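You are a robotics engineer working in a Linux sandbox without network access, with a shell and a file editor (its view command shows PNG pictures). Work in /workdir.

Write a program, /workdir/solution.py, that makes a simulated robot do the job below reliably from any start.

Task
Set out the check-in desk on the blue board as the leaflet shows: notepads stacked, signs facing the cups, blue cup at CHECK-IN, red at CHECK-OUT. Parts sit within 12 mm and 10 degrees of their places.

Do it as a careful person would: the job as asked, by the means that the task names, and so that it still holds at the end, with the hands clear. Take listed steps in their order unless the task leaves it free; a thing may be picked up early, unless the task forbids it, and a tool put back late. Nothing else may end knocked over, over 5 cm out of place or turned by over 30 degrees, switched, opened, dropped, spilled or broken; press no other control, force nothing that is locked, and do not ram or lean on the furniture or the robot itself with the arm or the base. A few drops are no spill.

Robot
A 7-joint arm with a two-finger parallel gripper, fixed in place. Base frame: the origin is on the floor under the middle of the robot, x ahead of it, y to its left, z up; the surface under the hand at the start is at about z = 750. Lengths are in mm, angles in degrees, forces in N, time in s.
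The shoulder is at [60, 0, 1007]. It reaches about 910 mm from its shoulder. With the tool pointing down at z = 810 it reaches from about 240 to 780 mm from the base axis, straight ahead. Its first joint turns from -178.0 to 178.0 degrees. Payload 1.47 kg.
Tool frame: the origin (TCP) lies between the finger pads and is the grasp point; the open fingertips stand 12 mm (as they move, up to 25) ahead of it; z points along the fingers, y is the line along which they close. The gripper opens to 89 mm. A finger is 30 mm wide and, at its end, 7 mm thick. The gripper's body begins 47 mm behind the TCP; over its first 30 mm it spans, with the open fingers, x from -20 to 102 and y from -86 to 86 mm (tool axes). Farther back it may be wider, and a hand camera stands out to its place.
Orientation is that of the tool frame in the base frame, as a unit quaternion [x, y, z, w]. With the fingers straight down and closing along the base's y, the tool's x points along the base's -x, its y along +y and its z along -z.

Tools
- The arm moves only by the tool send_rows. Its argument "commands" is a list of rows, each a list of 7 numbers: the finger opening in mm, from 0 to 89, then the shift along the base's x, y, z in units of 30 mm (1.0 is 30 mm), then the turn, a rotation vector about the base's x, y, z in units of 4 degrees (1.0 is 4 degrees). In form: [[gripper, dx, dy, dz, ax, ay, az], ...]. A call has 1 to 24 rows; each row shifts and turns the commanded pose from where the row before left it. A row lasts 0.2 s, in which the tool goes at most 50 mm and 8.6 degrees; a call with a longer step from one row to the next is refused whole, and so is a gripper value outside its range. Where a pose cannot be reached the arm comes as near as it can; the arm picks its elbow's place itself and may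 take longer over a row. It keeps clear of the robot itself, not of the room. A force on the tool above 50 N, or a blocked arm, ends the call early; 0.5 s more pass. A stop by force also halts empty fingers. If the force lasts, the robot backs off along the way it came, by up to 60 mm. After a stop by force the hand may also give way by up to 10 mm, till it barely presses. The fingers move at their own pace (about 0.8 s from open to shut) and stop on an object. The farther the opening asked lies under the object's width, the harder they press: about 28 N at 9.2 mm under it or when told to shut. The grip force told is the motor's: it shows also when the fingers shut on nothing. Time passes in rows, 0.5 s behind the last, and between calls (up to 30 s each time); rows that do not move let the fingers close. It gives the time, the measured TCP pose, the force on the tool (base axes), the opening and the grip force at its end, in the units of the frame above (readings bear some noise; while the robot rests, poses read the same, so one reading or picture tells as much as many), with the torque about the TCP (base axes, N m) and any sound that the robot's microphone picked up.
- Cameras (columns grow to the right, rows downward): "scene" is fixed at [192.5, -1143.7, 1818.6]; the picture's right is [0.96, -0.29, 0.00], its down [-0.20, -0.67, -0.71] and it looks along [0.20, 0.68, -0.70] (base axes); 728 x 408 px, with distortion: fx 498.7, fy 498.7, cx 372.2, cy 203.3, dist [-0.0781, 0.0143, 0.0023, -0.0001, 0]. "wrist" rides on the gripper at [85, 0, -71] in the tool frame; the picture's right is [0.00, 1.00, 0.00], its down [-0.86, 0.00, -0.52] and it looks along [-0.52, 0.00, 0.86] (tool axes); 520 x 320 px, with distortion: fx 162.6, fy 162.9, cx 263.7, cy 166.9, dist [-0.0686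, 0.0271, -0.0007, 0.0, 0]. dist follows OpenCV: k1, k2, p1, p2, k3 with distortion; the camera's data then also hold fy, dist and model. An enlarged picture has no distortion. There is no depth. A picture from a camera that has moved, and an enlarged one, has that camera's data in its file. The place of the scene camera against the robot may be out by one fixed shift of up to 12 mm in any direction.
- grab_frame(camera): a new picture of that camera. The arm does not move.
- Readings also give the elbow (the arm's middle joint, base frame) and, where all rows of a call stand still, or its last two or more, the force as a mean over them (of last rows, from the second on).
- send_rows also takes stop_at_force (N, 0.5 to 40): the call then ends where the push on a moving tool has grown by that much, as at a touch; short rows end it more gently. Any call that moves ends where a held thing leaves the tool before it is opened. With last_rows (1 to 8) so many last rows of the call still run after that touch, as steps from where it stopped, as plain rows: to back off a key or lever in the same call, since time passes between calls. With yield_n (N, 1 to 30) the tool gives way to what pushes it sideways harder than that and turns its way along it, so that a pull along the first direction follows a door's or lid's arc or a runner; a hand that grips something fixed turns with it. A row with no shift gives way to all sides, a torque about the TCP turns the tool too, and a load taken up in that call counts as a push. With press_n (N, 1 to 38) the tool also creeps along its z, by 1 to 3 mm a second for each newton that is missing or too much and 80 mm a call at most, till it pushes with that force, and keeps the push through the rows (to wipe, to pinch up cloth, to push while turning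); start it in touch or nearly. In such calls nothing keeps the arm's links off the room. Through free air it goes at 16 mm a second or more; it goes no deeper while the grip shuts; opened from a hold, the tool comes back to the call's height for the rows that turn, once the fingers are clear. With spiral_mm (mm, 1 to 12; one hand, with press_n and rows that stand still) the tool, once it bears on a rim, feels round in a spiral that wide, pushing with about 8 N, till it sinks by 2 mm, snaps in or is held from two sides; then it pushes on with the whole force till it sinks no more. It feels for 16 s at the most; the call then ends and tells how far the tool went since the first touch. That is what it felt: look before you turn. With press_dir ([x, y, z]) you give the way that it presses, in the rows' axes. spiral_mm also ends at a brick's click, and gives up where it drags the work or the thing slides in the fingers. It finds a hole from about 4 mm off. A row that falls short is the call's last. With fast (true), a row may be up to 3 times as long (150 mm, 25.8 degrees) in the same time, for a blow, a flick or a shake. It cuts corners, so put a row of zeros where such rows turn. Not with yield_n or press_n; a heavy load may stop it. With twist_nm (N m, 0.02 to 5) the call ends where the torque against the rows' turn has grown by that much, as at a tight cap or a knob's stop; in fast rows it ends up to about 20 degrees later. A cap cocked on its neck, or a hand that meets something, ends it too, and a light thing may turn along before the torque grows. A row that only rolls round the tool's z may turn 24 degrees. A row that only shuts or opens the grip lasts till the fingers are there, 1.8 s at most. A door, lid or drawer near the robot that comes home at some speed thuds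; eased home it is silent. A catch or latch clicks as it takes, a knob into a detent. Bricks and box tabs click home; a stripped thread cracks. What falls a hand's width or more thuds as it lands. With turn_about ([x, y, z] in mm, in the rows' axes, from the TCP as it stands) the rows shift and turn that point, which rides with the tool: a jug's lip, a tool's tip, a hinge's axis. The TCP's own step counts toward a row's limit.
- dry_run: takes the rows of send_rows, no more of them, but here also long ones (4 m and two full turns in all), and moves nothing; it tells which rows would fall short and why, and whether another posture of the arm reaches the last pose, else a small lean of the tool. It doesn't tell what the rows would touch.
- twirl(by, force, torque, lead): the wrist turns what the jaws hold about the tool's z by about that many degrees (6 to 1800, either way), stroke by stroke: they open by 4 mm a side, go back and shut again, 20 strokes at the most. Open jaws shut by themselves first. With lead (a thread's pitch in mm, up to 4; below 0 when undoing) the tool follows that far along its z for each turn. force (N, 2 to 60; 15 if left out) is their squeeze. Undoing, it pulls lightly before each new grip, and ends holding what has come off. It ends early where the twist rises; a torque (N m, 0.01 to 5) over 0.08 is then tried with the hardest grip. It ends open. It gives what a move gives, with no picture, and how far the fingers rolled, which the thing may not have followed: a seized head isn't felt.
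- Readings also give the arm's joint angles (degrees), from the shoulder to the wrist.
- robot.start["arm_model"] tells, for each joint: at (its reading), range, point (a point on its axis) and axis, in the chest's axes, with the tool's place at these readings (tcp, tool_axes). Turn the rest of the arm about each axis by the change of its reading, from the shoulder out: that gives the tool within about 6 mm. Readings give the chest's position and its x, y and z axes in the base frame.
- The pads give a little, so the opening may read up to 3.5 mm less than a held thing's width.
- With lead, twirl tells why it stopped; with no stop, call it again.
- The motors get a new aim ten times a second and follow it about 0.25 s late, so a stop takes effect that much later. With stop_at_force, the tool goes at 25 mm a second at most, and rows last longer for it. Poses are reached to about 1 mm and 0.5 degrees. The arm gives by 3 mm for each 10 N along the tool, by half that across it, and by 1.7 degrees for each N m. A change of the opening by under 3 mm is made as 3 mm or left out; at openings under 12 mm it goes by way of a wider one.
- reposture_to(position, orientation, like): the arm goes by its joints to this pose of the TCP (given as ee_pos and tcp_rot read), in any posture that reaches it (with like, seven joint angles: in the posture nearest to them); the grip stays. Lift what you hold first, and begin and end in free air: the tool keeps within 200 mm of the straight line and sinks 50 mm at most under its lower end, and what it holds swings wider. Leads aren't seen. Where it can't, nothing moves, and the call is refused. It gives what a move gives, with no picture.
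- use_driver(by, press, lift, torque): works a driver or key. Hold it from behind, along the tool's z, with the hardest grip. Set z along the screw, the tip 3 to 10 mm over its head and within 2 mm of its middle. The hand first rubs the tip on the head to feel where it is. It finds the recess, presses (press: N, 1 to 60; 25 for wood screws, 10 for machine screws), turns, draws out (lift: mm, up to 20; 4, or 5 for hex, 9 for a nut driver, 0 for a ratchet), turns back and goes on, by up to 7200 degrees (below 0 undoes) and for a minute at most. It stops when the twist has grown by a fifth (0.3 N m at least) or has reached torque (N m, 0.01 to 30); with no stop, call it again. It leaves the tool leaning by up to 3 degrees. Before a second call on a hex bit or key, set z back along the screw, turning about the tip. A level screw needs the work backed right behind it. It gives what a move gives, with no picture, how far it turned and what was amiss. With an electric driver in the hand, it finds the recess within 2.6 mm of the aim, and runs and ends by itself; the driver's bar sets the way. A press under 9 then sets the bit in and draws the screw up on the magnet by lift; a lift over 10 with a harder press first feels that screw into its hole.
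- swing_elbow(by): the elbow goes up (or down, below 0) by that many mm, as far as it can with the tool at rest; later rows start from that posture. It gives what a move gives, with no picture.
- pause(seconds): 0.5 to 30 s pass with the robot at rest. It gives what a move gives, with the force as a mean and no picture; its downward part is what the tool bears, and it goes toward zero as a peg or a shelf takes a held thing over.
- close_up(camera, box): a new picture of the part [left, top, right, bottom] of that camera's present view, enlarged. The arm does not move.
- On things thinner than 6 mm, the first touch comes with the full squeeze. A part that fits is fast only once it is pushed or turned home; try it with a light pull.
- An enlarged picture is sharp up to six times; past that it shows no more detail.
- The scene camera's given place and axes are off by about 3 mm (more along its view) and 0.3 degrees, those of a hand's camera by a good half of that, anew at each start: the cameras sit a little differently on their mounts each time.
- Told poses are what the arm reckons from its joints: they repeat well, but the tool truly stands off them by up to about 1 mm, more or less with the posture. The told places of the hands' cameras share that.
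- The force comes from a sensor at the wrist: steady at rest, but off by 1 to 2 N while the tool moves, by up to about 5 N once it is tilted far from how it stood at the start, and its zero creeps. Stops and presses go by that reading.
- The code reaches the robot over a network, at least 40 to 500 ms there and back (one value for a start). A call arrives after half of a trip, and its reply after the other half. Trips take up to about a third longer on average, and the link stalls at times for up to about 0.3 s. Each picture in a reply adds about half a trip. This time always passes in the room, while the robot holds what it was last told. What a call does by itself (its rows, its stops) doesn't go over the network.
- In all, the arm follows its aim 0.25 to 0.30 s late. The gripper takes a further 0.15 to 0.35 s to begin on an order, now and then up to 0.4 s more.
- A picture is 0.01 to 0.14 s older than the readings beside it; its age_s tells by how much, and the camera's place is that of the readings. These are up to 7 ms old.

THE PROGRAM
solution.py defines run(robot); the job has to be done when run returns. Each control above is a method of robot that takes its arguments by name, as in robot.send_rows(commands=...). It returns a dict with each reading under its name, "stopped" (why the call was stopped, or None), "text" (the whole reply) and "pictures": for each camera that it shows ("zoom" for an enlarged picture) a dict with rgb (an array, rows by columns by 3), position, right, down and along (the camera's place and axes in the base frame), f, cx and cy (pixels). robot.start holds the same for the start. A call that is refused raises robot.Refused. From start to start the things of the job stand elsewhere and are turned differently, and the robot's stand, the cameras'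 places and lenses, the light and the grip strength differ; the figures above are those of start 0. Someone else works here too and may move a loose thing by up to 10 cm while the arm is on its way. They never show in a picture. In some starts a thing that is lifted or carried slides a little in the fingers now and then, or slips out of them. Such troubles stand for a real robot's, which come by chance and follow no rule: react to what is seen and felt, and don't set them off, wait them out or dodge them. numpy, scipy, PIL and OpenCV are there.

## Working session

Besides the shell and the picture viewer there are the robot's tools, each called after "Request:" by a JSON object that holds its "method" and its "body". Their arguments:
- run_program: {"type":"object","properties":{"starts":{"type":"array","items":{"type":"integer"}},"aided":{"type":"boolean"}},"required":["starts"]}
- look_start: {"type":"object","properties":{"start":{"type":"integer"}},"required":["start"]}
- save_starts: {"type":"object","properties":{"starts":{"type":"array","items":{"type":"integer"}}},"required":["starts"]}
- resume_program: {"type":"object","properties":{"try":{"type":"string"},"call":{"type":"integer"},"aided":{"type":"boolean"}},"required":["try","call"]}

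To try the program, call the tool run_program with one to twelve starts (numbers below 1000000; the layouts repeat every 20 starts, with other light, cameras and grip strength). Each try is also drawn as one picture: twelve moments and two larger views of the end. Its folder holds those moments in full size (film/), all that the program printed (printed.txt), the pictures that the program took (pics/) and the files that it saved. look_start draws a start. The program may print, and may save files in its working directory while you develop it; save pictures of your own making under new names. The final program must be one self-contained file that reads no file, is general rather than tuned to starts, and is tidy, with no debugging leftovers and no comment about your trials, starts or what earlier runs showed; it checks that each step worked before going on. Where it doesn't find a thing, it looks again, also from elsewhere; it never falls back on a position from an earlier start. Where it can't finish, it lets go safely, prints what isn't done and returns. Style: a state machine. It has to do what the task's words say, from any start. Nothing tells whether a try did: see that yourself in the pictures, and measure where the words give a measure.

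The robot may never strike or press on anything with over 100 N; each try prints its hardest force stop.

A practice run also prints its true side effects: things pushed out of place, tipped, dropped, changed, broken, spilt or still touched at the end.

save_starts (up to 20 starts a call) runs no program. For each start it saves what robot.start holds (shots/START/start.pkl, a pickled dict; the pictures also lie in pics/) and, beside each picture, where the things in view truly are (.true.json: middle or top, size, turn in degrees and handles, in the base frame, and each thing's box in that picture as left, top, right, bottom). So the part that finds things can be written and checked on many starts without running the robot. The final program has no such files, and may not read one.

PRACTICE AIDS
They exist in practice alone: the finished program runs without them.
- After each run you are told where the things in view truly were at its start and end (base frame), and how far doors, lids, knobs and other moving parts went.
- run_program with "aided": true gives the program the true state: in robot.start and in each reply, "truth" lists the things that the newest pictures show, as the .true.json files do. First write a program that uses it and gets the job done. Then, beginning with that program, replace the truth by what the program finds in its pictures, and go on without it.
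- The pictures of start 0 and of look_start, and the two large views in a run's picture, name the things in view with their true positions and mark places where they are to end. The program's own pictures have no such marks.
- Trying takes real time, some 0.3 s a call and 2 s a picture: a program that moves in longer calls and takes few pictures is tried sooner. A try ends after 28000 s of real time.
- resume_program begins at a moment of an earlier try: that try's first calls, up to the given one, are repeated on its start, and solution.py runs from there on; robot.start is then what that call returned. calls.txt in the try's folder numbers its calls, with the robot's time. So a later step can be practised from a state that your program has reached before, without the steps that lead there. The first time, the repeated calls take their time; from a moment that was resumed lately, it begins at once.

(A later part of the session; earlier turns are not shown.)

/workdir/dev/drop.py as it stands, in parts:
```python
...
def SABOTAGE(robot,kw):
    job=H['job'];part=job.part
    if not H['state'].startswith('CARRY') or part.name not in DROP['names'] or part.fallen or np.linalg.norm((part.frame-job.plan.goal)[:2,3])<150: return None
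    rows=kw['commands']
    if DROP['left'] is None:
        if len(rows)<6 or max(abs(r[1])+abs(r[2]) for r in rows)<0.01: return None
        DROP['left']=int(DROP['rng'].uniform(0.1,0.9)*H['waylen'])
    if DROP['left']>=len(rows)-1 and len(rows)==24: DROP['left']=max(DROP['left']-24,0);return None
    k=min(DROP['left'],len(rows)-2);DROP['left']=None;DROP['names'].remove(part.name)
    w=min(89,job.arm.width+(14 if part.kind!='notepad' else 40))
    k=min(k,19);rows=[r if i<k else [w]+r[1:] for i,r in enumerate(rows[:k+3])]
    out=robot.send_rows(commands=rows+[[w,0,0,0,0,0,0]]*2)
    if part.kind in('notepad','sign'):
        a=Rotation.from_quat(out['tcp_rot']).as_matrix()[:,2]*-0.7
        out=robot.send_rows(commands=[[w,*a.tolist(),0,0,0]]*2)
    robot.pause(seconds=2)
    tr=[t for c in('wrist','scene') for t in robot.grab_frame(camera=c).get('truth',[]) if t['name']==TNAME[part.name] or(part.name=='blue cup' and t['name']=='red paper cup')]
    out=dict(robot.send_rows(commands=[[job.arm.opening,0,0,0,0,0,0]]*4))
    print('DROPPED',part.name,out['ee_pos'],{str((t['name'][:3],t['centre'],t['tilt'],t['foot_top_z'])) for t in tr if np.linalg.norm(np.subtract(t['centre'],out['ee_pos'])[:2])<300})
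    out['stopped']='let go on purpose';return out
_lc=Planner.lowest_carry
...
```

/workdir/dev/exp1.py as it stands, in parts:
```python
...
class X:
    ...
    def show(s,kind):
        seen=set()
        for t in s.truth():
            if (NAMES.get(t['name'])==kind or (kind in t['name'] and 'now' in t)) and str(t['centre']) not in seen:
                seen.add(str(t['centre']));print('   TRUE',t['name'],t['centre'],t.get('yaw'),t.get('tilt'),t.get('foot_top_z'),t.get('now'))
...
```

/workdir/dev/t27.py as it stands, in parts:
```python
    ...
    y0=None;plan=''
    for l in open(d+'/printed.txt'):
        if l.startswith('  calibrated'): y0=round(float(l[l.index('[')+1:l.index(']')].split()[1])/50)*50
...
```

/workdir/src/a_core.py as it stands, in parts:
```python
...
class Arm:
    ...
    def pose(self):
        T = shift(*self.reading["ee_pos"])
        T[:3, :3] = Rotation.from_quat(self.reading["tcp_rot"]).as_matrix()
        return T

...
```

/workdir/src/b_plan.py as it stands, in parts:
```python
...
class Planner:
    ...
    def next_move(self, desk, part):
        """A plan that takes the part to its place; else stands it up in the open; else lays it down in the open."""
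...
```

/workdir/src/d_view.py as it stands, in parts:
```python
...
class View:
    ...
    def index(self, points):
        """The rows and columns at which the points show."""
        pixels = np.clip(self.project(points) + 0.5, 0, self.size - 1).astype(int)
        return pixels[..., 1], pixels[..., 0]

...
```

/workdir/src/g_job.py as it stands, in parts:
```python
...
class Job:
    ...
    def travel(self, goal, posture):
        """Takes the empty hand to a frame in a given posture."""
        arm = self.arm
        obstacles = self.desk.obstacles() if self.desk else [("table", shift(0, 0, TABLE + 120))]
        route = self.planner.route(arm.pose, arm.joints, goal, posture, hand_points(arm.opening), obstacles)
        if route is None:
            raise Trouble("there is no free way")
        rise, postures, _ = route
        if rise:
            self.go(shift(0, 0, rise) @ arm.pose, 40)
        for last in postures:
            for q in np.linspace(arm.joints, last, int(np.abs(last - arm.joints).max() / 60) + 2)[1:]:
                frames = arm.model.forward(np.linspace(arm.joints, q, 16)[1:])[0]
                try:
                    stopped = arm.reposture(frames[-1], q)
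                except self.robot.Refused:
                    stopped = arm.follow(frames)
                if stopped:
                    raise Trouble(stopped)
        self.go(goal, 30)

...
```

Request:
{"method": "run_program", "body": {"starts": [112,113,114,115,116,117,118,119], "aided": true}}

```text
start 112: the program ran to its end; ended at 994 s after 686 calls; force stops 0; side effects: none; picture: runs/020_start112/film.png
truly, at the start (base frame, mm): mesh pen pot middle [497.0, -548.0, 800.0], turned -91.0 degrees; whiteboard eraser middle [523.0, 154.0, 769.0], turned 11.0 degrees; yellow notepad middle [340.0, 229.0, 792.0], turned -87.0 degrees; yellow notepad middle [342.0, -604.0, 792.0], turned -88.0 degrees; hand gel middle [738.0, -390.0, 802.0], turned -68.0 degrees; check-in sign middle [717.0, -565.0, 770.0], turned -176.0 degrees; check-out sign middle [718.0, 153.0, 770.0], turned -3.0 degrees; cup holder middle [728.0, -147.0, 765.0], turned -110.0 degrees; blue paper cup middle [735.0, -26.0, 790.0], turned -96.0 degrees; cup holder middle [740.0, -255.0, 765.0], turned -109.0 degrees; red paper cup middle [735.0, -26.0, 798.0], turned -96.0 degrees; left notepad cover middle [340.0, 229.0, 795.0], turned to -0.0 degrees (shut 0.0, open 182.0); desk board middle [445.0, -200.0, 773.0], turned -90.0 degrees; check-out sign face middle [716.0, 135.0, 793.0], turned to -0.9 degrees (shut -55.0, open 60.0)
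truly, at the end (base frame, mm): mesh pen pot middle [559.0, 0.0, 806.0], turned -40.0 degrees; whiteboard eraser middle [560.0, -399.0, 775.0], turned 0.0 degrees; yellow notepad middle [542.0, -200.0, 782.0], turned -90.0 degrees; yellow notepad middle [542.0, -200.0, 788.0], turned -90.0 degrees; hand gel middle [304.0, -200.0, 808.0], turned -17.0 degrees; check-in sign middle [395.0, -47.0, 756.0], turned -91.0 degrees; check-out sign middle [396.0, -350.0, 756.0], turned -90.0 degrees; cup holder middle [305.0, -50.0, 771.0], turned 30.0 degrees; blue paper cup middle [306.0, -50.0, 800.0], turned -108.0 degrees; cup holder middle [306.0, -352.0, 771.0], turned -161.0 degrees; red paper cup middle [306.0, -351.0, 800.0], turned -151.0 degrees; notepad rest middle [340.0, 229.0, 770.0], turned -87.0 degrees; check-in sign face middle [377.0, -47.0, 779.0], turned to -0.9 degrees (shut -55.0, open 60.0); desk board middle [445.0, -200.0, 773.0], turned -90.0 degrees; right notepad cover middle [542.0, -201.0, 791.0], turned to -0.0 degrees (shut 0.0, open 182.0)
truly, parts that move: left notepad cover turns from 0 (shut) to 182 (open) degrees: -0 at the start, -0 to -0 on the way, -0 at the end; check-out sign face turns from -55 (shut) to 60 (open) degrees: -0.9 at the start, -10.9 to 5.1 on the way, -1.2 at the end; right notepad cover turns from 0 (shut) to 182 (open) degrees: -0 at the start, -0 to -0 on the way, -0 at the end; check-in sign face turns from -55 (shut) to 60 (open) degrees: -0.9 at the start, -2.6 to 5.4 on the way, -0.9 at the end

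start 113: the program ran to its end; ended at 1085 s after 701 calls; force stops 0; side effects: none; picture: runs/020_start113/film.png
truly, at the start (base frame, mm): mesh pen pot middle [509.0, -480.0, 800.0], turned -94.0 degrees; whiteboard eraser middle [528.0, 272.0, 769.0], turned -12.0 degrees; yellow notepad middle [327.0, 309.0, 792.0], turned -79.0 degrees; yellow notepad middle [340.0, -535.0, 792.0], turned -89.0 degrees; hand gel middle [722.0, -284.0, 802.0], turned -84.0 degrees; check-in sign middle [711.0, -464.0, 770.0], turned 156.0 degrees; check-out sign middle [732.0, 240.0, 770.0], turned 7.0 degrees; cup holder middle [714.0, -56.0, 765.0], turned -84.0 degrees; blue paper cup middle [711.0, 103.0, 790.0], turned -88.0 degrees; cup holder middle [705.0, -179.0, 765.0], turned -68.0 degrees; red paper cup middle [711.0, 103.0, 798.0], turned -88.0 degrees; left notepad cover middle [327.0, 308.0, 795.0], turned to -0.0 degrees (shut 0.0, open 182.0); desk board middle [445.0, -100.0, 773.0], turned -90.0 degrees
truly, at the end (base frame, mm): mesh pen pot middle [560.0, 98.0, 806.0], turned -37.0 degrees; whiteboard eraser middle [560.0, -301.0, 775.0], turned 0.0 degrees; yellow notepad middle [542.0, -102.0, 788.0], turned -90.0 degrees; yellow notepad middle [542.0, -103.0, 782.0], turned -90.0 degrees; hand gel middle [305.0, -99.0, 808.0], turned -113.0 degrees; check-in sign middle [394.0, 49.0, 756.0], turned -90.0 degrees; check-out sign middle [395.0, -251.0, 756.0], turned -90.0 degrees; cup holder middle [444.0, -1.0, 784.0], turned -101.0 degrees; blue paper cup middle [711.0, 103.0, 790.0], turned -88.0 degrees; cup holder middle [302.0, -250.0, 771.0], turned -63.0 degrees; red paper cup middle [302.0, -251.0, 800.0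], turned -142.0 degrees; check-in sign face middle [375.0, 49.0, 780.0], turned to -0.4 degrees (shut -55.0, open 60.0); notepad rest middle [327.0, 309.0, 770.0], turned -79.0 degrees; desk board middle [445.0, -100.0, 773.0], turned -90.0 degrees; left notepad cover middle [542.0, -103.0, 791.0], turned to -0.0 degrees (shut 0.0, open 182.0); right notepad cover middle [542.0, -104.0, 785.0], turned to -0.0 degrees (shut 0.0, open 182.0)
truly, parts that move: left notepad cover turns from 0 (shut) to 182 (open) degrees: -0 at the start, -0 to -0 on the way, -0 at the end; right notepad cover turns from 0 (shut) to 182 (open) degrees: -0 at the start, -0 to -0 on the way, -0 at the end; check-out sign face turns from -55 (shut) to 60 (open) degrees: -0.9 at the start, -2.5 to 5 on the way, -0.4 at the end; check-in sign face turns from -55 (shut) to 60 (open) degrees: -0.9 at the start, -2.3 to 5.1 on the way, -0.4 at the end

start 114: the program ran to its end; ended at 1168 s after 737 calls; force stops 0; side effects: none; picture: runs/020_start114/film.png
truly, at the start (base frame, mm): mesh pen pot middle [553.0, -374.0, 800.0], turned -102.0 degrees; whiteboard eraser middle [513.0, 380.0, 769.0], turned 0.0 degrees; yellow notepad middle [323.0, 401.0, 792.0], turned -87.0 degrees; yellow notepad middle [357.0, -417.0, 792.0], turned -92.0 degrees; hand gel middle [729.0, -179.0, 802.0], turned -64.0 degrees; check-in sign middle [736.0, -361.0, 770.0], turned 163.0 degrees; check-out sign middle [716.0, 338.0, 770.0], turned -3.0 degrees; cup holder middle [711.0, 82.0, 765.0], turned -106.0 degrees; blue paper cup middle [714.0, 179.0, 790.0], turned -71.0 degrees; cup holder middle [721.0, -52.0, 765.0], turned -107.0 degrees; red paper cup middle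 [714.0, 179.0, 798.0], turned -71.0 degrees; left notepad cover middle [323.0, 400.0, 795.0], turned to -0.0 degrees (shut 0.0, open 182.0)
truly, at the end (base frame, mm): mesh pen pot middle [559.0, 201.0, 806.0], turned -44.0 degrees; whiteboard eraser middle [560.0, -201.0, 775.0], turned 0.0 degrees; yellow notepad middle [543.0, 1.0, 782.0], turned -90.0 degrees; yellow notepad middle [542.0, -1.0, 788.0], turned -90.0 degrees; hand gel middle [305.0, 1.0, 808.0], turned 11.0 degrees; check-in sign middle [392.0, 150.0, 756.0], turned -90.0 degrees; check-out sign middle [397.0, -148.0, 756.0], turned -90.0 degrees; cup holder middle [305.0, -151.0, 771.0], turned -145.0 degrees; blue paper cup middle [305.0, 149.0, 800.0], turned -53.0 degrees; cup holder middle [305.0, 150.0, 771.0], turned 167.0 degrees; red paper cup middle [304.0, -151.0, 800.0], turned -115.0 degrees; check-in sign face middle [374.0, 150.0, 779.0], turned to -0.8 degrees (shut -55.0, open 60.0); desk board middle [445.0, 0.0, 773.0], turned -90.0 degrees; right notepad cover middle [542.0, -2.0, 791.0], turned to -0.0 degrees (shut 0.0, open 182.0); left notepad cover middle [543.0, 0.0, 785.0], turned to -0.0 degrees (shut 0.0, open 182.0); check-out sign face middle [379.0, -148.0, 779.0], turned to -1.1 degrees (shut -55.0, open 60.0)
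truly, parts that move: left notepad cover turns from 0 (shut) to 182 (open) degrees: -0 at the start, -0 to -0 on the way, -0 at the end; right notepad cover turns from 0 (shut) to 182 (open) degrees: -0 at the start, -0 to -0 on the way, -0 at the end; check-in sign face turns from -55 (shut) to 60 (open) degrees: -0.9 at the start, -3 to 6.5 on the way, -0.8 at the end; check-out sign face turns from -55 (shut) to 60 (open) degrees: -0.9 at the start, -2.5 to 6.5 on the way, -1.1 at the end

start 115: the program ran to its end; ended at 1041 s after 643 calls; force stops 0; side effects: none; picture: runs/020_start115/film.png
truly, at the start (base frame, mm): mesh pen pot middle [512.0, -408.0, 800.0], turned -73.0 degrees; whiteboard eraser middle [528.0, 296.0, 769.0], turned 4.0 degrees; yellow notepad middle [340.0, 378.0, 792.0], turned -83.0 degrees; yellow notepad middle [335.0, -455.0, 792.0], turned -87.0 degrees; hand gel middle [694.0, -207.0, 802.0], turned -92.0 degrees; check-in sign middle [711.0, -393.0, 770.0], turned -166.0 degrees; check-out sign middle [727.0, 298.0, 770.0], turned 11.0 degrees; cup holder middle [701.0, -8.0, 765.0], turned -90.0 degrees; blue paper cup middle [720.0, 126.0, 790.0], turned -101.0 degrees; cup holder middle [700.0, -119.0, 765.0], turned -85.0 degrees; red paper cup middle [720.0, 126.0, 798.0], turned -101.0 degrees; desk board middle [445.0, -50.0, 773.0], turned -90.0 degrees; right notepad cover middle [335.0, -456.0, 795.0], turned to -0.0 degrees (shut 0.0, open 182.0); notepad rest middle [335.0, -455.0, 770.0], turned -87.0 degrees; check-in sign face middle [707.0, -375.0, 793.0], turned to -0.9 degrees (shut -55.0, open 60.0); sign rest middle [711.0, -393.0, 760.0], turned 14.0 degrees
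truly, at the end (base frame, mm): mesh pen pot middle [559.0, 148.0, 806.0], turned -16.0 degrees; whiteboard eraser middle [561.0, -250.0, 775.0], turned -2.0 degrees; yellow notepad middle [542.0, -47.0, 782.0], turned -90.0 degrees; yellow notepad middle [542.0, -50.0, 788.0], turned -90.0 degrees; hand gel middle [304.0, -51.0, 808.0], turned -78.0 degrees; check-in sign middle [395.0, 99.0, 756.0], turned -89.0 degrees; check-out sign middle [395.0, -201.0, 756.0], turned -89.0 degrees; cup holder middle [304.0, 100.0, 771.0], turned -28.0 degrees; blue paper cup middle [304.0, 99.0, 800.0], turned -88.0 degrees; cup holder middle [304.0, -200.0, 771.0], turned -86.0 degrees; red paper cup middle [305.0, -200.0, 800.0], turned -150.0 degrees; check-in sign face middle [376.0, 99.0, 779.0], turned to -0.7 degrees (shut -55.0, open 60.0); desk board middle [445.0, -50.0, 773.0], turned -90.0 degrees; notepad rest middle [340.0, 378.0, 770.0], turned -83.0 degrees; right notepad cover middle [542.0, -51.0, 791.0], turned to -0.0 degrees (shut 0.0, open 182.0); left notepad cover middle [542.0, -47.0, 785.0], turned to -0.0 degrees (shut 0.0, open 182.0)
truly, parts that move: right notepad cover turns from 0 (shut) to 182 (open) degrees: -0 at the start, -0 to -0 on the way, -0 at the end; check-in sign face turns from -55 (shut) to 60 (open) degrees: -0.9 at the start, -2.3 to 5.3 on the way, -0.7 at the end; left notepad cover turns from 0 (shut) to 182 (open) degrees: -0 at the start, -0 to -0 on the way, -0 at the end; check-out sign face turns from -55 (shut) to 60 (open) degrees: -0.9 at the start, -1.9 to 5.9 on the way, -0.4 at the end

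start 116: the program ran to its end; ended at 1761 s after 1187 calls; force stops 0; side effects: none; picture: runs/020_start116/film.png
truly, at the start (base frame, mm): mesh pen pot middle [519.0, -462.0, 800.0], turned -94.0 degrees; whiteboard eraser middle [530.0, 265.0, 769.0], turned 1.0 degrees; yellow notepad middle [321.0, 313.0, 792.0], turned -93.0 degrees; yellow notepad middle [334.0, -505.0, 792.0], turned -92.0 degrees; hand gel middle [738.0, -296.0, 802.0], turned -79.0 degrees; check-in sign middle [741.0, -459.0, 770.0], turned -174.0 degrees; check-out sign middle [719.0, 258.0, 770.0], turned 1.0 degrees; cup holder middle [707.0, -12.0, 765.0], turned -106.0 degrees; blue paper cup middle [716.0, 94.0, 790.0], turned -67.0 degrees; cup holder middle [718.0, -153.0, 765.0], turned -98.0 degrees; red paper cup middle [716.0, 94.0, 798.0], turned -67.0 degrees; desk board middle [445.0, -100.0, 773.0], turned -90.0 degrees; right notepad cover middle [334.0, -505.0, 795.0], turned to -0.0 degrees (shut 0.0, open 182.0)
truly, at the end (base frame, mm): mesh pen pot middle [560.0, 97.0, 806.0], turned -40.0 degrees; whiteboard eraser middle [559.0, -302.0, 775.0], turned 0.0 degrees; yellow notepad middle [542.0, -99.0, 788.0], turned -90.0 degrees; yellow notepad middle [542.0, -99.0, 782.0], turned -90.0 degrees; hand gel middle [305.0, -101.0, 808.0], turned -89.0 degrees; check-in sign middle [396.0, 51.0, 756.0], turned -89.0 degrees; check-out sign middle [396.0, -251.0, 756.0], turned -90.0 degrees; cup holder middle [302.0, 50.0, 771.0], turned -90.0 degrees; blue paper cup middle [302.0, 49.0, 800.0], turned -60.0 degrees; cup holder middle [303.0, -251.0, 771.0], turned -101.0 degrees; red paper cup middle [303.0, -251.0, 800.0],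 turned -116.0 degrees; check-in sign face middle [377.0, 50.0, 779.0], turned to -0.8 degrees (shut -55.0, open 60.0); notepad rest middle [321.0, 313.0, 770.0], turned -93.0 degrees; desk board middle [445.0, -100.0, 773.0], turned -90.0 degrees; left notepad cover middle [542.0, -100.0, 791.0], turned to -0.0 degrees (shut 0.0, open 182.0); check-out sign face middle [377.0, -251.0, 780.0], turned to -0.0 degrees (shut -55.0, open 60.0)
truly, parts that move: right notepad cover turns from 0 (shut) to 182 (open) degrees: -0 at the start, -0 to -0 on the way, -0 at the end; left notepad cover turns from 0 (shut) to 182 (open) degrees: -0 at the start, -0 to -0 on the way, -0 at the end; check-out sign face turns from -55 (shut) to 60 (open) degrees: -0.9 at the start, -17.8 to 6.2 on the way, -0 at the end; check-in sign face turns from -55 (shut) to 60 (open) degrees: -0.9 at the start, -14.8 to 6 on the way, -0.8 at the end

start 117: the program ran to its end; ended at 1160 s after 739 calls; force stops 0; side effects: none; picture: runs/020_start117/film.png
truly, at the start (base frame, mm): mesh pen pot middle [513.0, -469.0, 800.0], turned -86.0 degrees; whiteboard eraser middle [511.0, 242.0, 769.0], turned 19.0 degrees; yellow notepad middle [325.0, 327.0, 792.0], turned -94.0 degrees; yellow notepad middle [331.0, -529.0, 792.0], turned -77.0 degrees; hand gel middle [737.0, -303.0, 802.0], turned -109.0 degrees; check-in sign middle [704.0, -453.0, 770.0], turned -169.0 degrees; check-out sign middle [718.0, 227.0, 770.0], turned 1.0 degrees; cup holder middle [727.0, -34.0, 765.0], turned -114.0 degrees; blue paper cup middle [708.0, 80.0, 790.0], turned -82.0 degrees; cup holder middle [725.0, -155.0, 765.0], turned -111.0 degrees; red paper cup middle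 [708.0, 80.0, 798.0], turned -82.0 degrees; desk board middle [445.0, -100.0, 773.0], turned -90.0 degrees; left notepad cover middle [325.0, 326.0, 795.0], turned to -0.0 degrees (shut 0.0, open 182.0); check-out sign face middle [718.0, 209.0, 793.0], turned to -0.9 degrees (shut -55.0, open 60.0); sign rest middle [718.0, 227.0, 760.0], turned 180.0 degrees
truly, at the end (base frame, mm): mesh pen pot middle [561.0, 99.0, 806.0], turned -27.0 degrees; whiteboard eraser middle [561.0, -298.0, 775.0], turned 0.0 degrees; yellow notepad middle [542.0, -98.0, 788.0], turned -90.0 degrees; yellow notepad middle [542.0, -99.0, 782.0], turned -90.0 degrees; hand gel middle [306.0, -98.0, 808.0], turned -166.0 degrees; check-in sign middle [397.0, 51.0, 756.0], turned -91.0 degrees; check-out sign middle [396.0, -248.0, 756.0], turned -91.0 degrees; cup holder middle [306.0, -250.0, 771.0], turned -130.0 degrees; blue paper cup middle [306.0, 53.0, 800.0], turned -71.0 degrees; cup holder middle [306.0, 53.0, 771.0], turned -163.0 degrees; red paper cup middle [307.0, -249.0, 800.0], turned -128.0 degrees; check-in sign face middle [379.0, 51.0, 779.0], turned to -0.6 degrees (shut -55.0, open 60.0); notepad rest middle [325.0, 327.0, 770.0], turned -94.0 degrees; desk board middle [445.0, -100.0, 773.0], turned -90.0 degrees; left notepad cover middle [542.0, -99.0, 791.0], turned to -0.0 degrees (shut 0.0, open 182.0); check-out sign face middle [378.0, -248.0, 779.0], turned to -1.0 degrees (shut -55.0, open 60.0)
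truly, parts that move: left notepad cover turns from 0 (shut) to 182 (open) degrees: -0 at the start, -0 to -0 on the way, -0 at the end; check-out sign face turns from -55 (shut) to 60 (open) degrees: -0.9 at the start, -43.7 to 5 on the way, -1 at the end; right notepad cover turns from 0 (shut) to 182 (open) degrees: -0 at the start, -0 to -0 on the way, -0 at the end; check-in sign face turns from -55 (shut) to 60 (open) degrees: -0.9 at the start, -2.2 to 5.3 on the way, -0.6 at the end

start 118: the program ran to its end; ended at 1440 s after 1048 calls; force stops 0; side effects: none; picture: runs/020_start118/film.png
truly, at the start (base frame, mm): mesh pen pot middle [512.0, -364.0, 800.0], turned -88.0 degrees; whiteboard eraser middle [529.0, 356.0, 769.0], turned 9.0 degrees; yellow notepad middle [343.0, 427.0, 792.0], turned -93.0 degrees; yellow notepad middle [322.0, -445.0, 792.0], turned -75.0 degrees; hand gel middle [723.0, -160.0, 802.0], turned -112.0 degrees; check-in sign middle [698.0, -354.0, 770.0], turned 160.0 degrees; check-out sign middle [734.0, 346.0, 770.0], turned -7.0 degrees; cup holder middle [744.0, 88.0, 765.0], turned -80.0 degrees; blue paper cup middle [737.0, 190.0, 790.0], turned -75.0 degrees; cup holder middle [744.0, -66.0, 765.0], turned -92.0 degrees; red paper cup middle [737.0, 190.0, 798.0], turned -75.0 degrees; left notepad cover middle [343.0, 426.0, 795.0], turned to -0.0 degrees (shut 0.0, open 182.0); notepad rest middle [343.0, 427.0, 770.0], turned -93.0 degrees; check-out sign face middle [731.0, 328.0, 793.0], turned to -0.9 degrees (shut -55.0, open 60.0)
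truly, at the end (base frame, mm): mesh pen pot middle [559.0, 199.0, 806.0], turned -27.0 degrees; whiteboard eraser middle [560.0, -200.0, 775.0], turned 0.0 degrees; yellow notepad middle [542.0, -2.0, 782.0], turned -90.0 degrees; yellow notepad middle [542.0, -4.0, 788.0], turned -90.0 degrees; hand gel middle [303.0, -1.0, 808.0], turned -158.0 degrees; check-in sign middle [397.0, 149.0, 756.0], turned -90.0 degrees; check-out sign middle [394.0, -152.0, 756.0], turned -90.0 degrees; cup holder middle [305.0, 150.0, 771.0], turned -103.0 degrees; blue paper cup middle [306.0, 151.0, 800.0], turned 1.0 degrees; cup holder middle [305.0, -151.0, 771.0], turned 64.0 degrees; red paper cup middle [304.0, -151.0, 800.0], turned -62.0 degrees; check-in sign face middle [379.0, 149.0, 779.0], turned to -0.8 degrees (shut -55.0, open 60.0); desk board middle [445.0, 0.0, 773.0], turned -90.0 degrees; right notepad cover middle [542.0, -4.0, 791.0], turned to -0.0 degrees (shut 0.0, open 182.0); check-out sign face middle [376.0, -152.0, 779.0], turned to -0.7 degrees (shut -55.0, open 60.0); notepad rest middle [343.0, 427.0, 770.0], turned -93.0 degrees
truly, parts that move: left notepad cover turns from 0 (shut) to 182 (open) degrees: -0 at the start, -0 to 0.1 on the way, -0 at the end; check-out sign face turns from -55 (shut) to 60 (open) degrees: -0.9 at the start, -2.3 to 5.7 on the way, -0.7 at the end; right notepad cover turns from 0 (shut) to 182 (open) degrees: -0 at the start, -0 to -0 on the way, -0 at the end; check-in sign face turns from -55 (shut) to 60 (open) degrees: -0.9 at the start, -3 to 5.3 on the way, -0.8 at the end

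start 119: the program ran to its end; ended at 1234 s after 695 calls; force stops 0; side effects: none; picture: runs/020_start119/film.png
truly, at the start (base frame, mm): mesh pen pot middle [527.0, -370.0, 800.0], turned -90.0 degrees; whiteboard eraser middle [527.0, 373.0, 769.0], turned 11.0 degrees; yellow notepad middle [331.0, 400.0, 792.0], turned -90.0 degrees; yellow notepad middle [362.0, -441.0, 792.0], turned -85.0 degrees; hand gel middle [741.0, -179.0, 802.0], turned -115.0 degrees; check-in sign middle [702.0, -337.0, 770.0], turned 175.0 degrees; check-out sign middle [736.0, 342.0, 770.0], turned 2.0 degrees; cup holder middle [728.0, 71.0, 765.0], turned -98.0 degrees; blue paper cup middle [732.0, 219.0, 790.0], turned -104.0 degrees; cup holder middle [707.0, -60.0, 765.0], turned -61.0 degrees; red paper cup middle [732.0, 219.0, 798.0], turned -104.0 degrees; desk board middle [445.0, 0.0, 773.0], turned -90.0 degrees; check-in sign face middle [704.0, -319.0, 793.0], turned to -0.9 degrees (shut -55.0, open 60.0); right notepad cover middle [362.0, -442.0, 795.0], turned to -0.0 degrees (shut 0.0, open 182.0); sign rest middle [702.0, -337.0, 760.0], turned -5.0 degrees; notepad rest middle [362.0, -441.0, 770.0], turned -85.0 degrees
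truly, at the end (base frame, mm): mesh pen pot middle [560.0, 198.0, 806.0], turned -29.0 degrees; whiteboard eraser middle [561.0, -200.0, 775.0], turned 0.0 degrees; yellow notepad middle [543.0, 2.0, 782.0], turned -90.0 degrees; yellow notepad middle [543.0, 0.0, 788.0], turned -90.0 degrees; hand gel middle [306.0, -2.0, 808.0], turned -161.0 degrees; check-in sign middle [396.0, 150.0, 756.0], turned -90.0 degrees; check-out sign middle [396.0, -152.0, 756.0], turned -91.0 degrees; cup holder middle [304.0, 150.0, 771.0], turned -171.0 degrees; blue paper cup middle [305.0, 151.0, 800.0], turned -125.0 degrees; cup holder middle [305.0, -150.0, 771.0], turned -56.0 degrees; red paper cup middle [304.0, -150.0, 800.0], turned 173.0 degrees; check-in sign face middle [378.0, 150.0, 779.0], turned to -1.0 degrees (shut -55.0, open 60.0); desk board middle [445.0, 0.0, 773.0], turned -90.0 degrees; right notepad cover middle [543.0, 0.0, 791.0], turned to -0.0 degrees (shut 0.0, open 182.0); left notepad cover middle [543.0, 1.0, 785.0], turned to -0.0 degrees (shut 0.0, open 182.0); check-out sign face middle [378.0, -151.0, 780.0], turned to -0.5 degrees (shut -55.0, open 60.0)
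truly, parts that move: check-in sign face turns from -55 (shut) to 60 (open) degrees: -0.9 at the start, -44.7 to 5 on the way, -1 at the end; right notepad cover turns from 0 (shut) to 182 (open) degrees: -0 at the start, -0 to -0 on the way, -0 at the end; left notepad cover turns from 0 (shut) to 182 (open) degrees: -0 at the start, -0 to -0 on the way, -0 at the end; check-out sign face turns from -55 (shut) to 60 (open) degrees: -0.9 at the start, -2.3 to 4.9 on the way, -0.5 at the end
```

```bash
cd /workdir
cat > dev/sum.py <<'E'
"""python3 sum.py 013 : one line per try"""
import sys,glob,re
def short(s): return s.replace('CHECK-','').replace('the ','').replace('there is ','')
for d in sorted(glob.glob(f'/workdir/runs/{sys.argv[1]}_*'),key=lambda d:int(d.split('start')[1])):
    t=open(d+'/printed.txt').read().splitlines();ev=[];cur=''
    for l in t:
        if l.startswith('STATE'):
            cur=' '.join(l.split()[2:-1])
            if l.split()[1]=='SEARCH' and ev and (ev[-1].startswith('S:') or ':' not in ev[-1]): ev.append('S:'+cur)
            elif l.split()[1]=='SEARCH' and not ev: ev.append('S:'+cur)
        elif l.startswith('DROPPED'): ev.append('D: '+l[8:l.index('[')]+','.join(sorted(set(re.findall(r'\], (\d+), \[',l)))))
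        elif l.startswith('cpu'): ev.append(re.sub('pictures.*time','t',l))
        elif not l.startswith(' ') and not l.startswith('stopped') and 'on purpose' not in l: ev.append((f'[{cur}] ' if 'stopped' in l else '')+re.sub('; the commanded.*|stopped in row \d+: ','',l)[:110])
    print(d.split('start')[-1],short(' | '.join(ev)))
E
python3 dev/sum.py 020 2>/dev/null| cut -c1-1000
```

```text
112 [eraser] take: force on tool changed by as much as was asked | D: IN holder 0 | take: IN holder has moved | D: IN holder 0 | D: OUT holder 17 | D: blue cup 0 | The desk is set out. | cpu 109 t 993.3 MB 357
113 D: IN holder 86 | [IN holder] take: force on tool changed by as much as was asked | [IN holder] take: force on tool changed by as much as was asked | [IN holder] take: force on tool changed by as much as was asked | [IN holder] take: force on tool changed by as much as was asked | [IN holder] take: force on tool changed by as much as was asked | [IN holder] take: force on tool changed by as much as was asked | [IN holder] take: force on tool changed by as much as was asked | [IN holder] take: force on tool changed by as much as was asked | [IN holder] take: force on tool changed by as much as was asked | D: OUT holder 15,86 | Not in place: IN holder, blue cup. | cpu 103 t 1083.3 MB 363
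114 D: IN holder 0 | approach: IN holder has moved | take: IN holder has moved | D: IN holder 0 | D: OUT holder 0 | D: OUT holder 0 | D: blue cup 0 | The desk is set out. | cpu 112 t 1166.0 MB 356
115 D: eraser 90 | D: IN holder 0 | D: IN holder 0 | D: OUT holder 0 | D: OUT holder 0 | [hand gel] carry: held thing left tool | The desk is set out. | cpu 113 t 1039.7 MB 356
116 [eraser] carry: held thing left tool | [eraser] carry: held thing left tool | D: IN holder 40 | D: OUT holder 0 | D: OUT holder 0 | search: no free way | search: no free way | search: no free way | search: no free way | search: no free way | search: no free way | search: no free way | search: no free way | search: no free way | search: no free way | search: no free way | D: hand gel 0 | [red cup] carry: held thing left tool | [OUT sign] carry: held thing left tool | search: no free way | search: no free way | search: no free way | search: no free way | search: no free way | search: no free way | The desk is set out. | cpu 180 t 1759.6 MB 362
117 D: IN holder 0,60 | D: OUT holder 0,15 | approach: OUT sign has moved | D: blue cup 0 | take: fingers did not get blue cup | [blue cup] carry: held thing left tool | carry: red cup did not come along | The desk is set out. | cpu 206 t 1159.0 MB 490
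118 approach: eraser has moved | D: OUT sign 3 | D: IN holder 0 | D: OUT holder 4 | approach: OUT holder has moved | take: fingers did not get OUT holder | take: OUT holder has moved | take: OUT holder has moved | The desk is set out. | cpu 253 t 1439.2 MB 502
119 D: OUT sign 27 | D: IN holder 14 | approach: IN sign has moved | D: OUT holder 1 | take: fingers did not get blue cup | [blue cup] carry: held thing left tool | The desk is set out. | cpu 213 t 1232.2 MB 513
```

```bash
cd /workdir && cat > dev/show.sh <<'E'
#!/bin/bash
# show.sh run pattern before after [nth]
f=/workdir/runs/$1/printed.txt; n=$(grep -n -- "$2" $f | sed -n "${5:-1}p" | cut -d: -f1)
sed -n "$((n-$3>0?n-$3:1)),$((n+$4))p" $f | grep -v '^  fallen' | sed 's/; the commanded pose[^[]*/ /; s/err \[[^]]*\] \[[^]]*\]//; s/  */ /g' | cut -c1-190
E
chmod +x dev/show.sh; dev/show.sh 020_start113 'take: stopped' 16 1; echo; grep '^  plan\|^stopped' runs/020_start113/printed.txt | sed -n 13,34p | sed 's/; the commanded pose[^[]*/ /; s/stopped in row//' | cut -c1-170; echo ----; dev/show.sh 020_start116 'no free way' 14 4
```

```text
 found? CHECK-IN holder 1 (([404. , -5.9, 756.1]), (11.9), (0.12), 0.46, (4.0), 0, True) ERR [-39. -1.9 10.1 0. ] tilt 86
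 found? CHECK-IN holder 3 (([427.8, -2.3, 784.4]), (-72.8), (0.51), 0.83, (4.5), 87, True) ERR [-15.2 1.7 38.4 0. ] tilt 86
STATE CHOOSE CHECK-IN holder 440.4
STATE APPROACH CHECK-IN holder 440.4
 plan 28 3 (57.4, 7.5, 76, [0.87, -0.0, -0.5], [-10.0, 0.0, 28.0], [1.0, 21.0, -1.0, 108.0, -1.0, 78.0, 12.0], [304.0, 50.0, 756.0])
 grip 76 -> 76.3 0.0 F [ 0.3 0.4 -0.7] [-0.07, 0.04, 0.01] [380.3, -4.6, 1019.8]
 repo [482.1 -4.8 849. ] want [ 1 21 -1 108 -1 78 12] q [ 1 21 -1 108 -1 78 12] None
 at [482.1 -4.8 849. ] F [ 0.5 0.8 -0.6] w 76.3 q [ 1 21 -1 109 -1 77 12]
 confirm CHECK-IN holder [427.9 -1.4 784.1] 0.77 0.79 1.39 [0.9 0.6] APPROACH ERR [-15.1 2.6 38.1 0. ] tilt 86
STATE TAKE CHECK-IN holder 452.8
 at [481.5 -4. 849.3] F [ 0.4 0.7 -0.4] w 76.3 q [ 1 21 -1 109 -1 77 12]
stopped: stopped in row 7: the force on the tool changed by as much as was asked [460.3, -4.4, 808.2] [0.2 1.1 1.5]
take: stopped in row 7: the force on the tool changed by as much as was asked 
STATE RECOVER CHECK-IN holder 458.0

  plan 28 3 (57.4, 7.5, 76, [0.87, -0.0, -0.5], [-10.0, 0.0, 28.0], [1.0, 21.0, -1.0, 108.0, -1.0, 78.0, 12.0], [304.0, 50.0, 756.0])
stopped:  7: the force on the tool changed by as much as was asked [460.3, -4.4, 808.2] [0.2 1.1 1.5]
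  plan 24 3 (64.1, 7.5, 76, [0.87, -0.0, -0.5], [-10.0, 0.0, 28.0], [1.0, 21.0, -1.0, 109.0, -0.0, 77.0, 13.0], [304.0, 50.0, 756.0])
stopped:  7: the force on the tool changed by as much as was asked [461.7, -1.6, 808.3] [0.4 1.7 2. ]
  plan 24 3 (72.1, 7.5, 76, [0.87, -0.0, -0.5], [-10.0, 0.0, 28.0], [0.0, 21.0, -1.0, 109.0, -0.0, 77.0, 13.0], [304.0, 50.0, 756.0])
stopped:  7: the force on the tool changed by as much as was asked [461.2, -2.4, 808.6] [0.1 0.8 1. ]
  plan 24 3 (79.6, 7.5, 76, [0.87, -0.0, -0.5], [-10.0, 0.0, 28.0], [0.0, 21.0, -1.0, 109.0, 0.0, 77.0, 12.0], [304.0, 50.0, 756.0])
stopped:  7: the force on the tool changed by as much as was asked [460.9, -1.8, 808.9] [0.8 1.2 2.4]
  plan 22 3 (88.2, 7.5, 76, [0.87, -0.0, -0.5], [-10.0, 0.0, 28.0], [0.0, 21.0, -1.0, 109.0, 0.0, 77.0, 12.0], [304.0, 50.0, 756.0])
stopped:  7: the force on the tool changed by as much as was asked [461.8, -2.2, 809.1] [0.3 1.4 2.1]
  plan 22 3 (95.7, 7.5, 76, [0.87, -0.0, -0.5], [-10.0, 0.0, 28.0], [0.0, 21.0, -1.0, 109.0, 0.0, 77.0, 12.0], [304.0, 50.0, 756.0])
stopped:  7: the force on the tool changed by as much as was asked [460.8, -1.7, 809.0] [-0.2  1.8  2.6]
  plan 23 3 (104.3, 7.5, 76, [0.87, -0.0, -0.5], [-10.0, 0.0, 28.0], [0.0, 20.0, -1.0, 109.0, 0.0, 77.0, 12.0], [304.0, 50.0, 756.0])
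stopped:  6: the force on the tool changed by as much as was asked [461.1, -3.1, 808.9] [0.2 1.5 2.7]
  plan 24 3 (111.7, 7.5, 76, [0.87, -0.0, -0.5], [-10.0, 0.0, 28.0], [-0.0, 21.0, -1.0, 109.0, 1.0, 77.0, 11.0], [304.0, 50.0, 756.0])
stopped:  6: the force on the tool changed by as much as was asked [462.0, -3.1, 809.1] [0.5 1.6 1.6]
  plan 24 3 (119.9, 7.5, 76, [0.87, -0.0, -0.5], [-10.0, 0.0, 28.0], [-0.0, 21.0, -1.0, 109.0, 1.0, 77.0, 11.0], [304.0, 50.0, 756.0])
stopped:  7: the force on the tool changed by as much as was asked [461.8, -2.2, 809.6] [0.2 1.1 1.2]
  plan 73 365 (2.1, 1.5, 76, [0.21, -0.0, -0.98], [-2.0, 0.0, 33.0], [-15.0, 38.0, -1.0, 88.0, 6.0, 43.0, -20.0], [304.0, -250.0, 756.0])
stopped: let go on purpose [434.7, -266.5, 861.4] [ 0.5  0.8 -0.6]
  plan 74 804 (3.4, 0.0, 76, [-0.0, 0.0, -1.0], [0.0, -0.0, 33.0], [-33.0, 1.0, -0.0, 143.0, 3.0, 22.0, 18.0], [304.0, -250.0, 756.0])
stopped:  9: the force on the tool changed by as much as was asked [304.2, -250.2, 790.1] [ 1.   0.8 -0.2]
----
carry: let go on purpose
STATE RECOVER CHECK-OUT holder 750.8
 grip 76 -> 75.5 0.1 F [ 0.5 -0.4 0.5] [0.05, 0.1, 0.02] [313.3, -252.9, 853.4]
STATE CHOOSE CHECK-OUT holder 755.0
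STATE SEARCH CHECK-OUT holder 755.0
 at [ 313.3 -252.9 916.8] F [ 0.7 -0.6 0.3] w 75.5 q [-32 -18 -13 144 -5 54 -20]
 repo [ 344.8 -204.2 930.5] want [-34 -18 5 142 -11 60 27] q [-33 -18 3 142 -12 60 28] None
 repo [ 367.3 -154.2 943.7] want [-37 -18 22 139 -16 66 74] q [-36 -18 21 139 -17 66 74] None
 repo [ 383.3 -102.1 956.5] want [-40 -18 40 137 -22 73 121] q [-39 -18 39 137 -22 72 121] None
 at [ 383.3 -102.1 956.5] F [-1.2 -2.1 1.5] w 75.5 q [-39 -18 39 137 -22 73 122]
 at [ 383.6 -102.1 1056.6] F [-1.3 -1.8 1.3] w 75.5 q [-38 -23 35 125 -20 86 112]
 repo [ 254.1 -168.8 1058.7] want [-34 -55 12 149 -18 78 63] q [-34 -55 12 149 -18 78 63] None
 repo [ 218.9 -158.8 982.7] want [-31 -86 -10 173 -16 69 14] q [-31 -86 -10 173 -16 69 14] None
 at [ 218.9 -158.8 982.7] F [-1.1 -1.4 0.6] w 75.5 q [-31 -87 -11 173 -16 69 14]
search: there is no free way
STATE RECOVER CHECK-OUT holder 769.7
STATE CHOOSE CHECK-OUT holder 769.7
STATE SEARCH CHECK-OUT holder 769.7
 repo [ 260.4 -162.5 1045. ] want [-20 -52 0 148 -22 80 67] q [-21 -52 1 148 -21 80 66] None
```

```bash
cd /workdir && dev/show.sh 020_start112 'take: stopped' 8 22 | grep -v 'repo\|STATE CHOOSE'; echo ----;  dev/show.sh 020_start119 'did not get' 14 60 | grep -v 'repo\|STATE CHOOSE\|^ at' 
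```

```text
 plan 84 76 (0.7, 0.0, 72, [0.0, -0.0, -1.0], [0.0, 0.0, 34.0], [19.0, 12.0, -1.0, 122.0, 0.0, 46.0, 8.0], [560.0, -400.0, 756.0])
 grip 72 -> 72.5 0.1 F [-0.4 -0.2 0. ] [0.03, -0.05, 0.0] [542.9, 39.9, 924.4]
 at [522.7 153.3 853.4] F [ 0. -0.2 0. ] w 72.5 q [ 16 12 2 122 -1 46 9]
 confirm eraser [522.9 154.4 750.1] 0.65 0.97 1.88 [1.3 0.6] APPROACH ERR [-0.1 0.4 0.1 -0.3]
STATE TAKE eraser 104.5
 at [522.9 154.5 853.7] F [ 0. -0.2 0. ] w 72.5 q [ 16 12 2 122 -1 46 8]
stopped: stopped in row 6: the force on the tool changed by as much as was asked [523.2, 154.8, 805.8] [ 0. -0.3 0.8]
take: stopped in row 6: the force on the tool changed by as much as was asked 
STATE RECOVER eraser 109.1
 grip 72 -> 72.5 0.3 F [ 0.3 -0.3 0.6] [0.05, 0.01, 0.0] [523.1, 154.9, 805.8]
 at [522.9 154.5 853.7] F [-0.3 -0.2 -0.5] w 72.5 q [ 16 12 2 122 -1 46 8]
STATE SEARCH eraser 113.3
 at [522.5 154.1 917.7] F [-0.2 -0.1 -0.2] w 72.5 q [ 16 6 3 118 0 56 8]
 at [419.5 284.7 956.5] F [-0.2 0.1 0.1] w 72.5 q [ 52 5 2 117 -36 73 121]
 at [351.1 97.1 941.4] F [-1.1 -0.5 0.9] w 72.5 q [ 48 -39 -9 160 136 -27 -125]
 at [518.4 -11.8 956.5] F [-0.4 -0.8 -0.1] w 72.5 q [ -10 5 -8 117 36 73 -121]
 at [ 489.7 143.4 1020. ] F [-0.2 -0.4 -0.2] w 72.5 q [ 18 -5 0 114 0 71 0]
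----
STATE APPROACH blue cup 923.8
 plan 51 255 (6.9, 3.0, 84, [0.2, 0.35, -0.91], [-1.0, -1.0, 83.0], [14.0, 39.0, -0.0, 79.0, 24.0, 47.0, -60.0], [305.0, 150.0, 760.0])
 grip 84 -> 84.1 0.0 F [ 0.3 0. -0.2] [-0.02, 0.04, 0.01] [304.9, -150.1, 849.5]
 confirm blue cup [733.2 218.5 751.3] 0.63 0.95 1.47 [0.6 0. ] APPROACH ERR [ 1.2 -0.5 1.3 0. ]
STATE TAKE blue cup 939.5
 confirm blue cup [733.1 217.4 751.4] 0.61 0.94 0.98 [1.1 0. ] TAKE ERR [ 1.1 -1.6 1.4 0. ]
 grip 62 -> 61.2 0.0 F [ 0. -0.1 0.5] [-0.01, 0.0, 0.01] [732.4, 216.1, 834.7]
take: the fingers did not get the blue cup
STATE RECOVER blue cup 952.1
 grip 84 -> 84.1 0.0 F [-0.6 0. 0.4] [-0.02, -0.09, -0.02] [733.1, 216.4, 834.0]
STATE SEARCH blue cup 959.1
 found? blue cup 1 (([734.5, 218.1, 750.7]), (0.0), (0.64), 0.85, (4.1), 0, True) ERR [0.5 0.1 0.7 0. ]
STATE APPROACH blue cup 986.4
 plan 51 255 (8.0, 1.5, 84, [0.2, 0.05, -0.98], [-1.0, -0.0, 83.0], [19.0, 43.0, -1.0, 70.0, 0.0, 55.0, 3.0], [305.0, 150.0, 760.0])
 grip 84 -> 84.1 0.1 F [ 0.4 -0.4 0.5] [0.04, 0.07, 0.03] [653.2, 191.8, 1007.3]
 confirm blue cup [734.9 217.5 751.3] 0.67 0.96 1.46 [0.9 0. ] APPROACH ERR [ 0.9 -0.5 1.3 0. ]
STATE TAKE blue cup 996.7
 confirm blue cup [734.7 217.9 751. ] 0.66 0.94 1.01 [0.5 0. ] TAKE ERR [ 0.7 -0.1 1. 0. ]
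 grip 62 -> 62.1 18.1 F [ 0.3 -0.3 1.5] [0.1, -0.01, 0.03] [735.0, 217.9, 834.4]
STATE CARRY blue cup 1013.3
stopped: stopped in row 4: the held thing left the tool [734.5, 217.7, 848.9] [ 0.2 -0.5 0. ]
carry: stopped in row 4: the held thing left the tool 
STATE RECOVER blue cup 1015.0
stopped: stopped in row 2: the held thing left the tool [734.5, 217.8, 862.2] [-0.3 0.1 0.6]
stopped: stopped in row 3: the force on the tool changed by as much as was asked [734.2, 218.8, 857.4] [-0.3 -0.4 1.6]
 grip 84 -> 83.5 0.1 F [ 0.1 -0.6 0.5] [0.06, 0.03, 0.04] [734.0, 218.1, 857.1]
STATE SEARCH blue cup 1026.1
 found? blue cup 1 (([735.6, 217.9, 750.7]), (0.0), (0.64), 0.86, (4.1), 0, True) ERR [ 0.6 -0.1 0.7 0. ]
```

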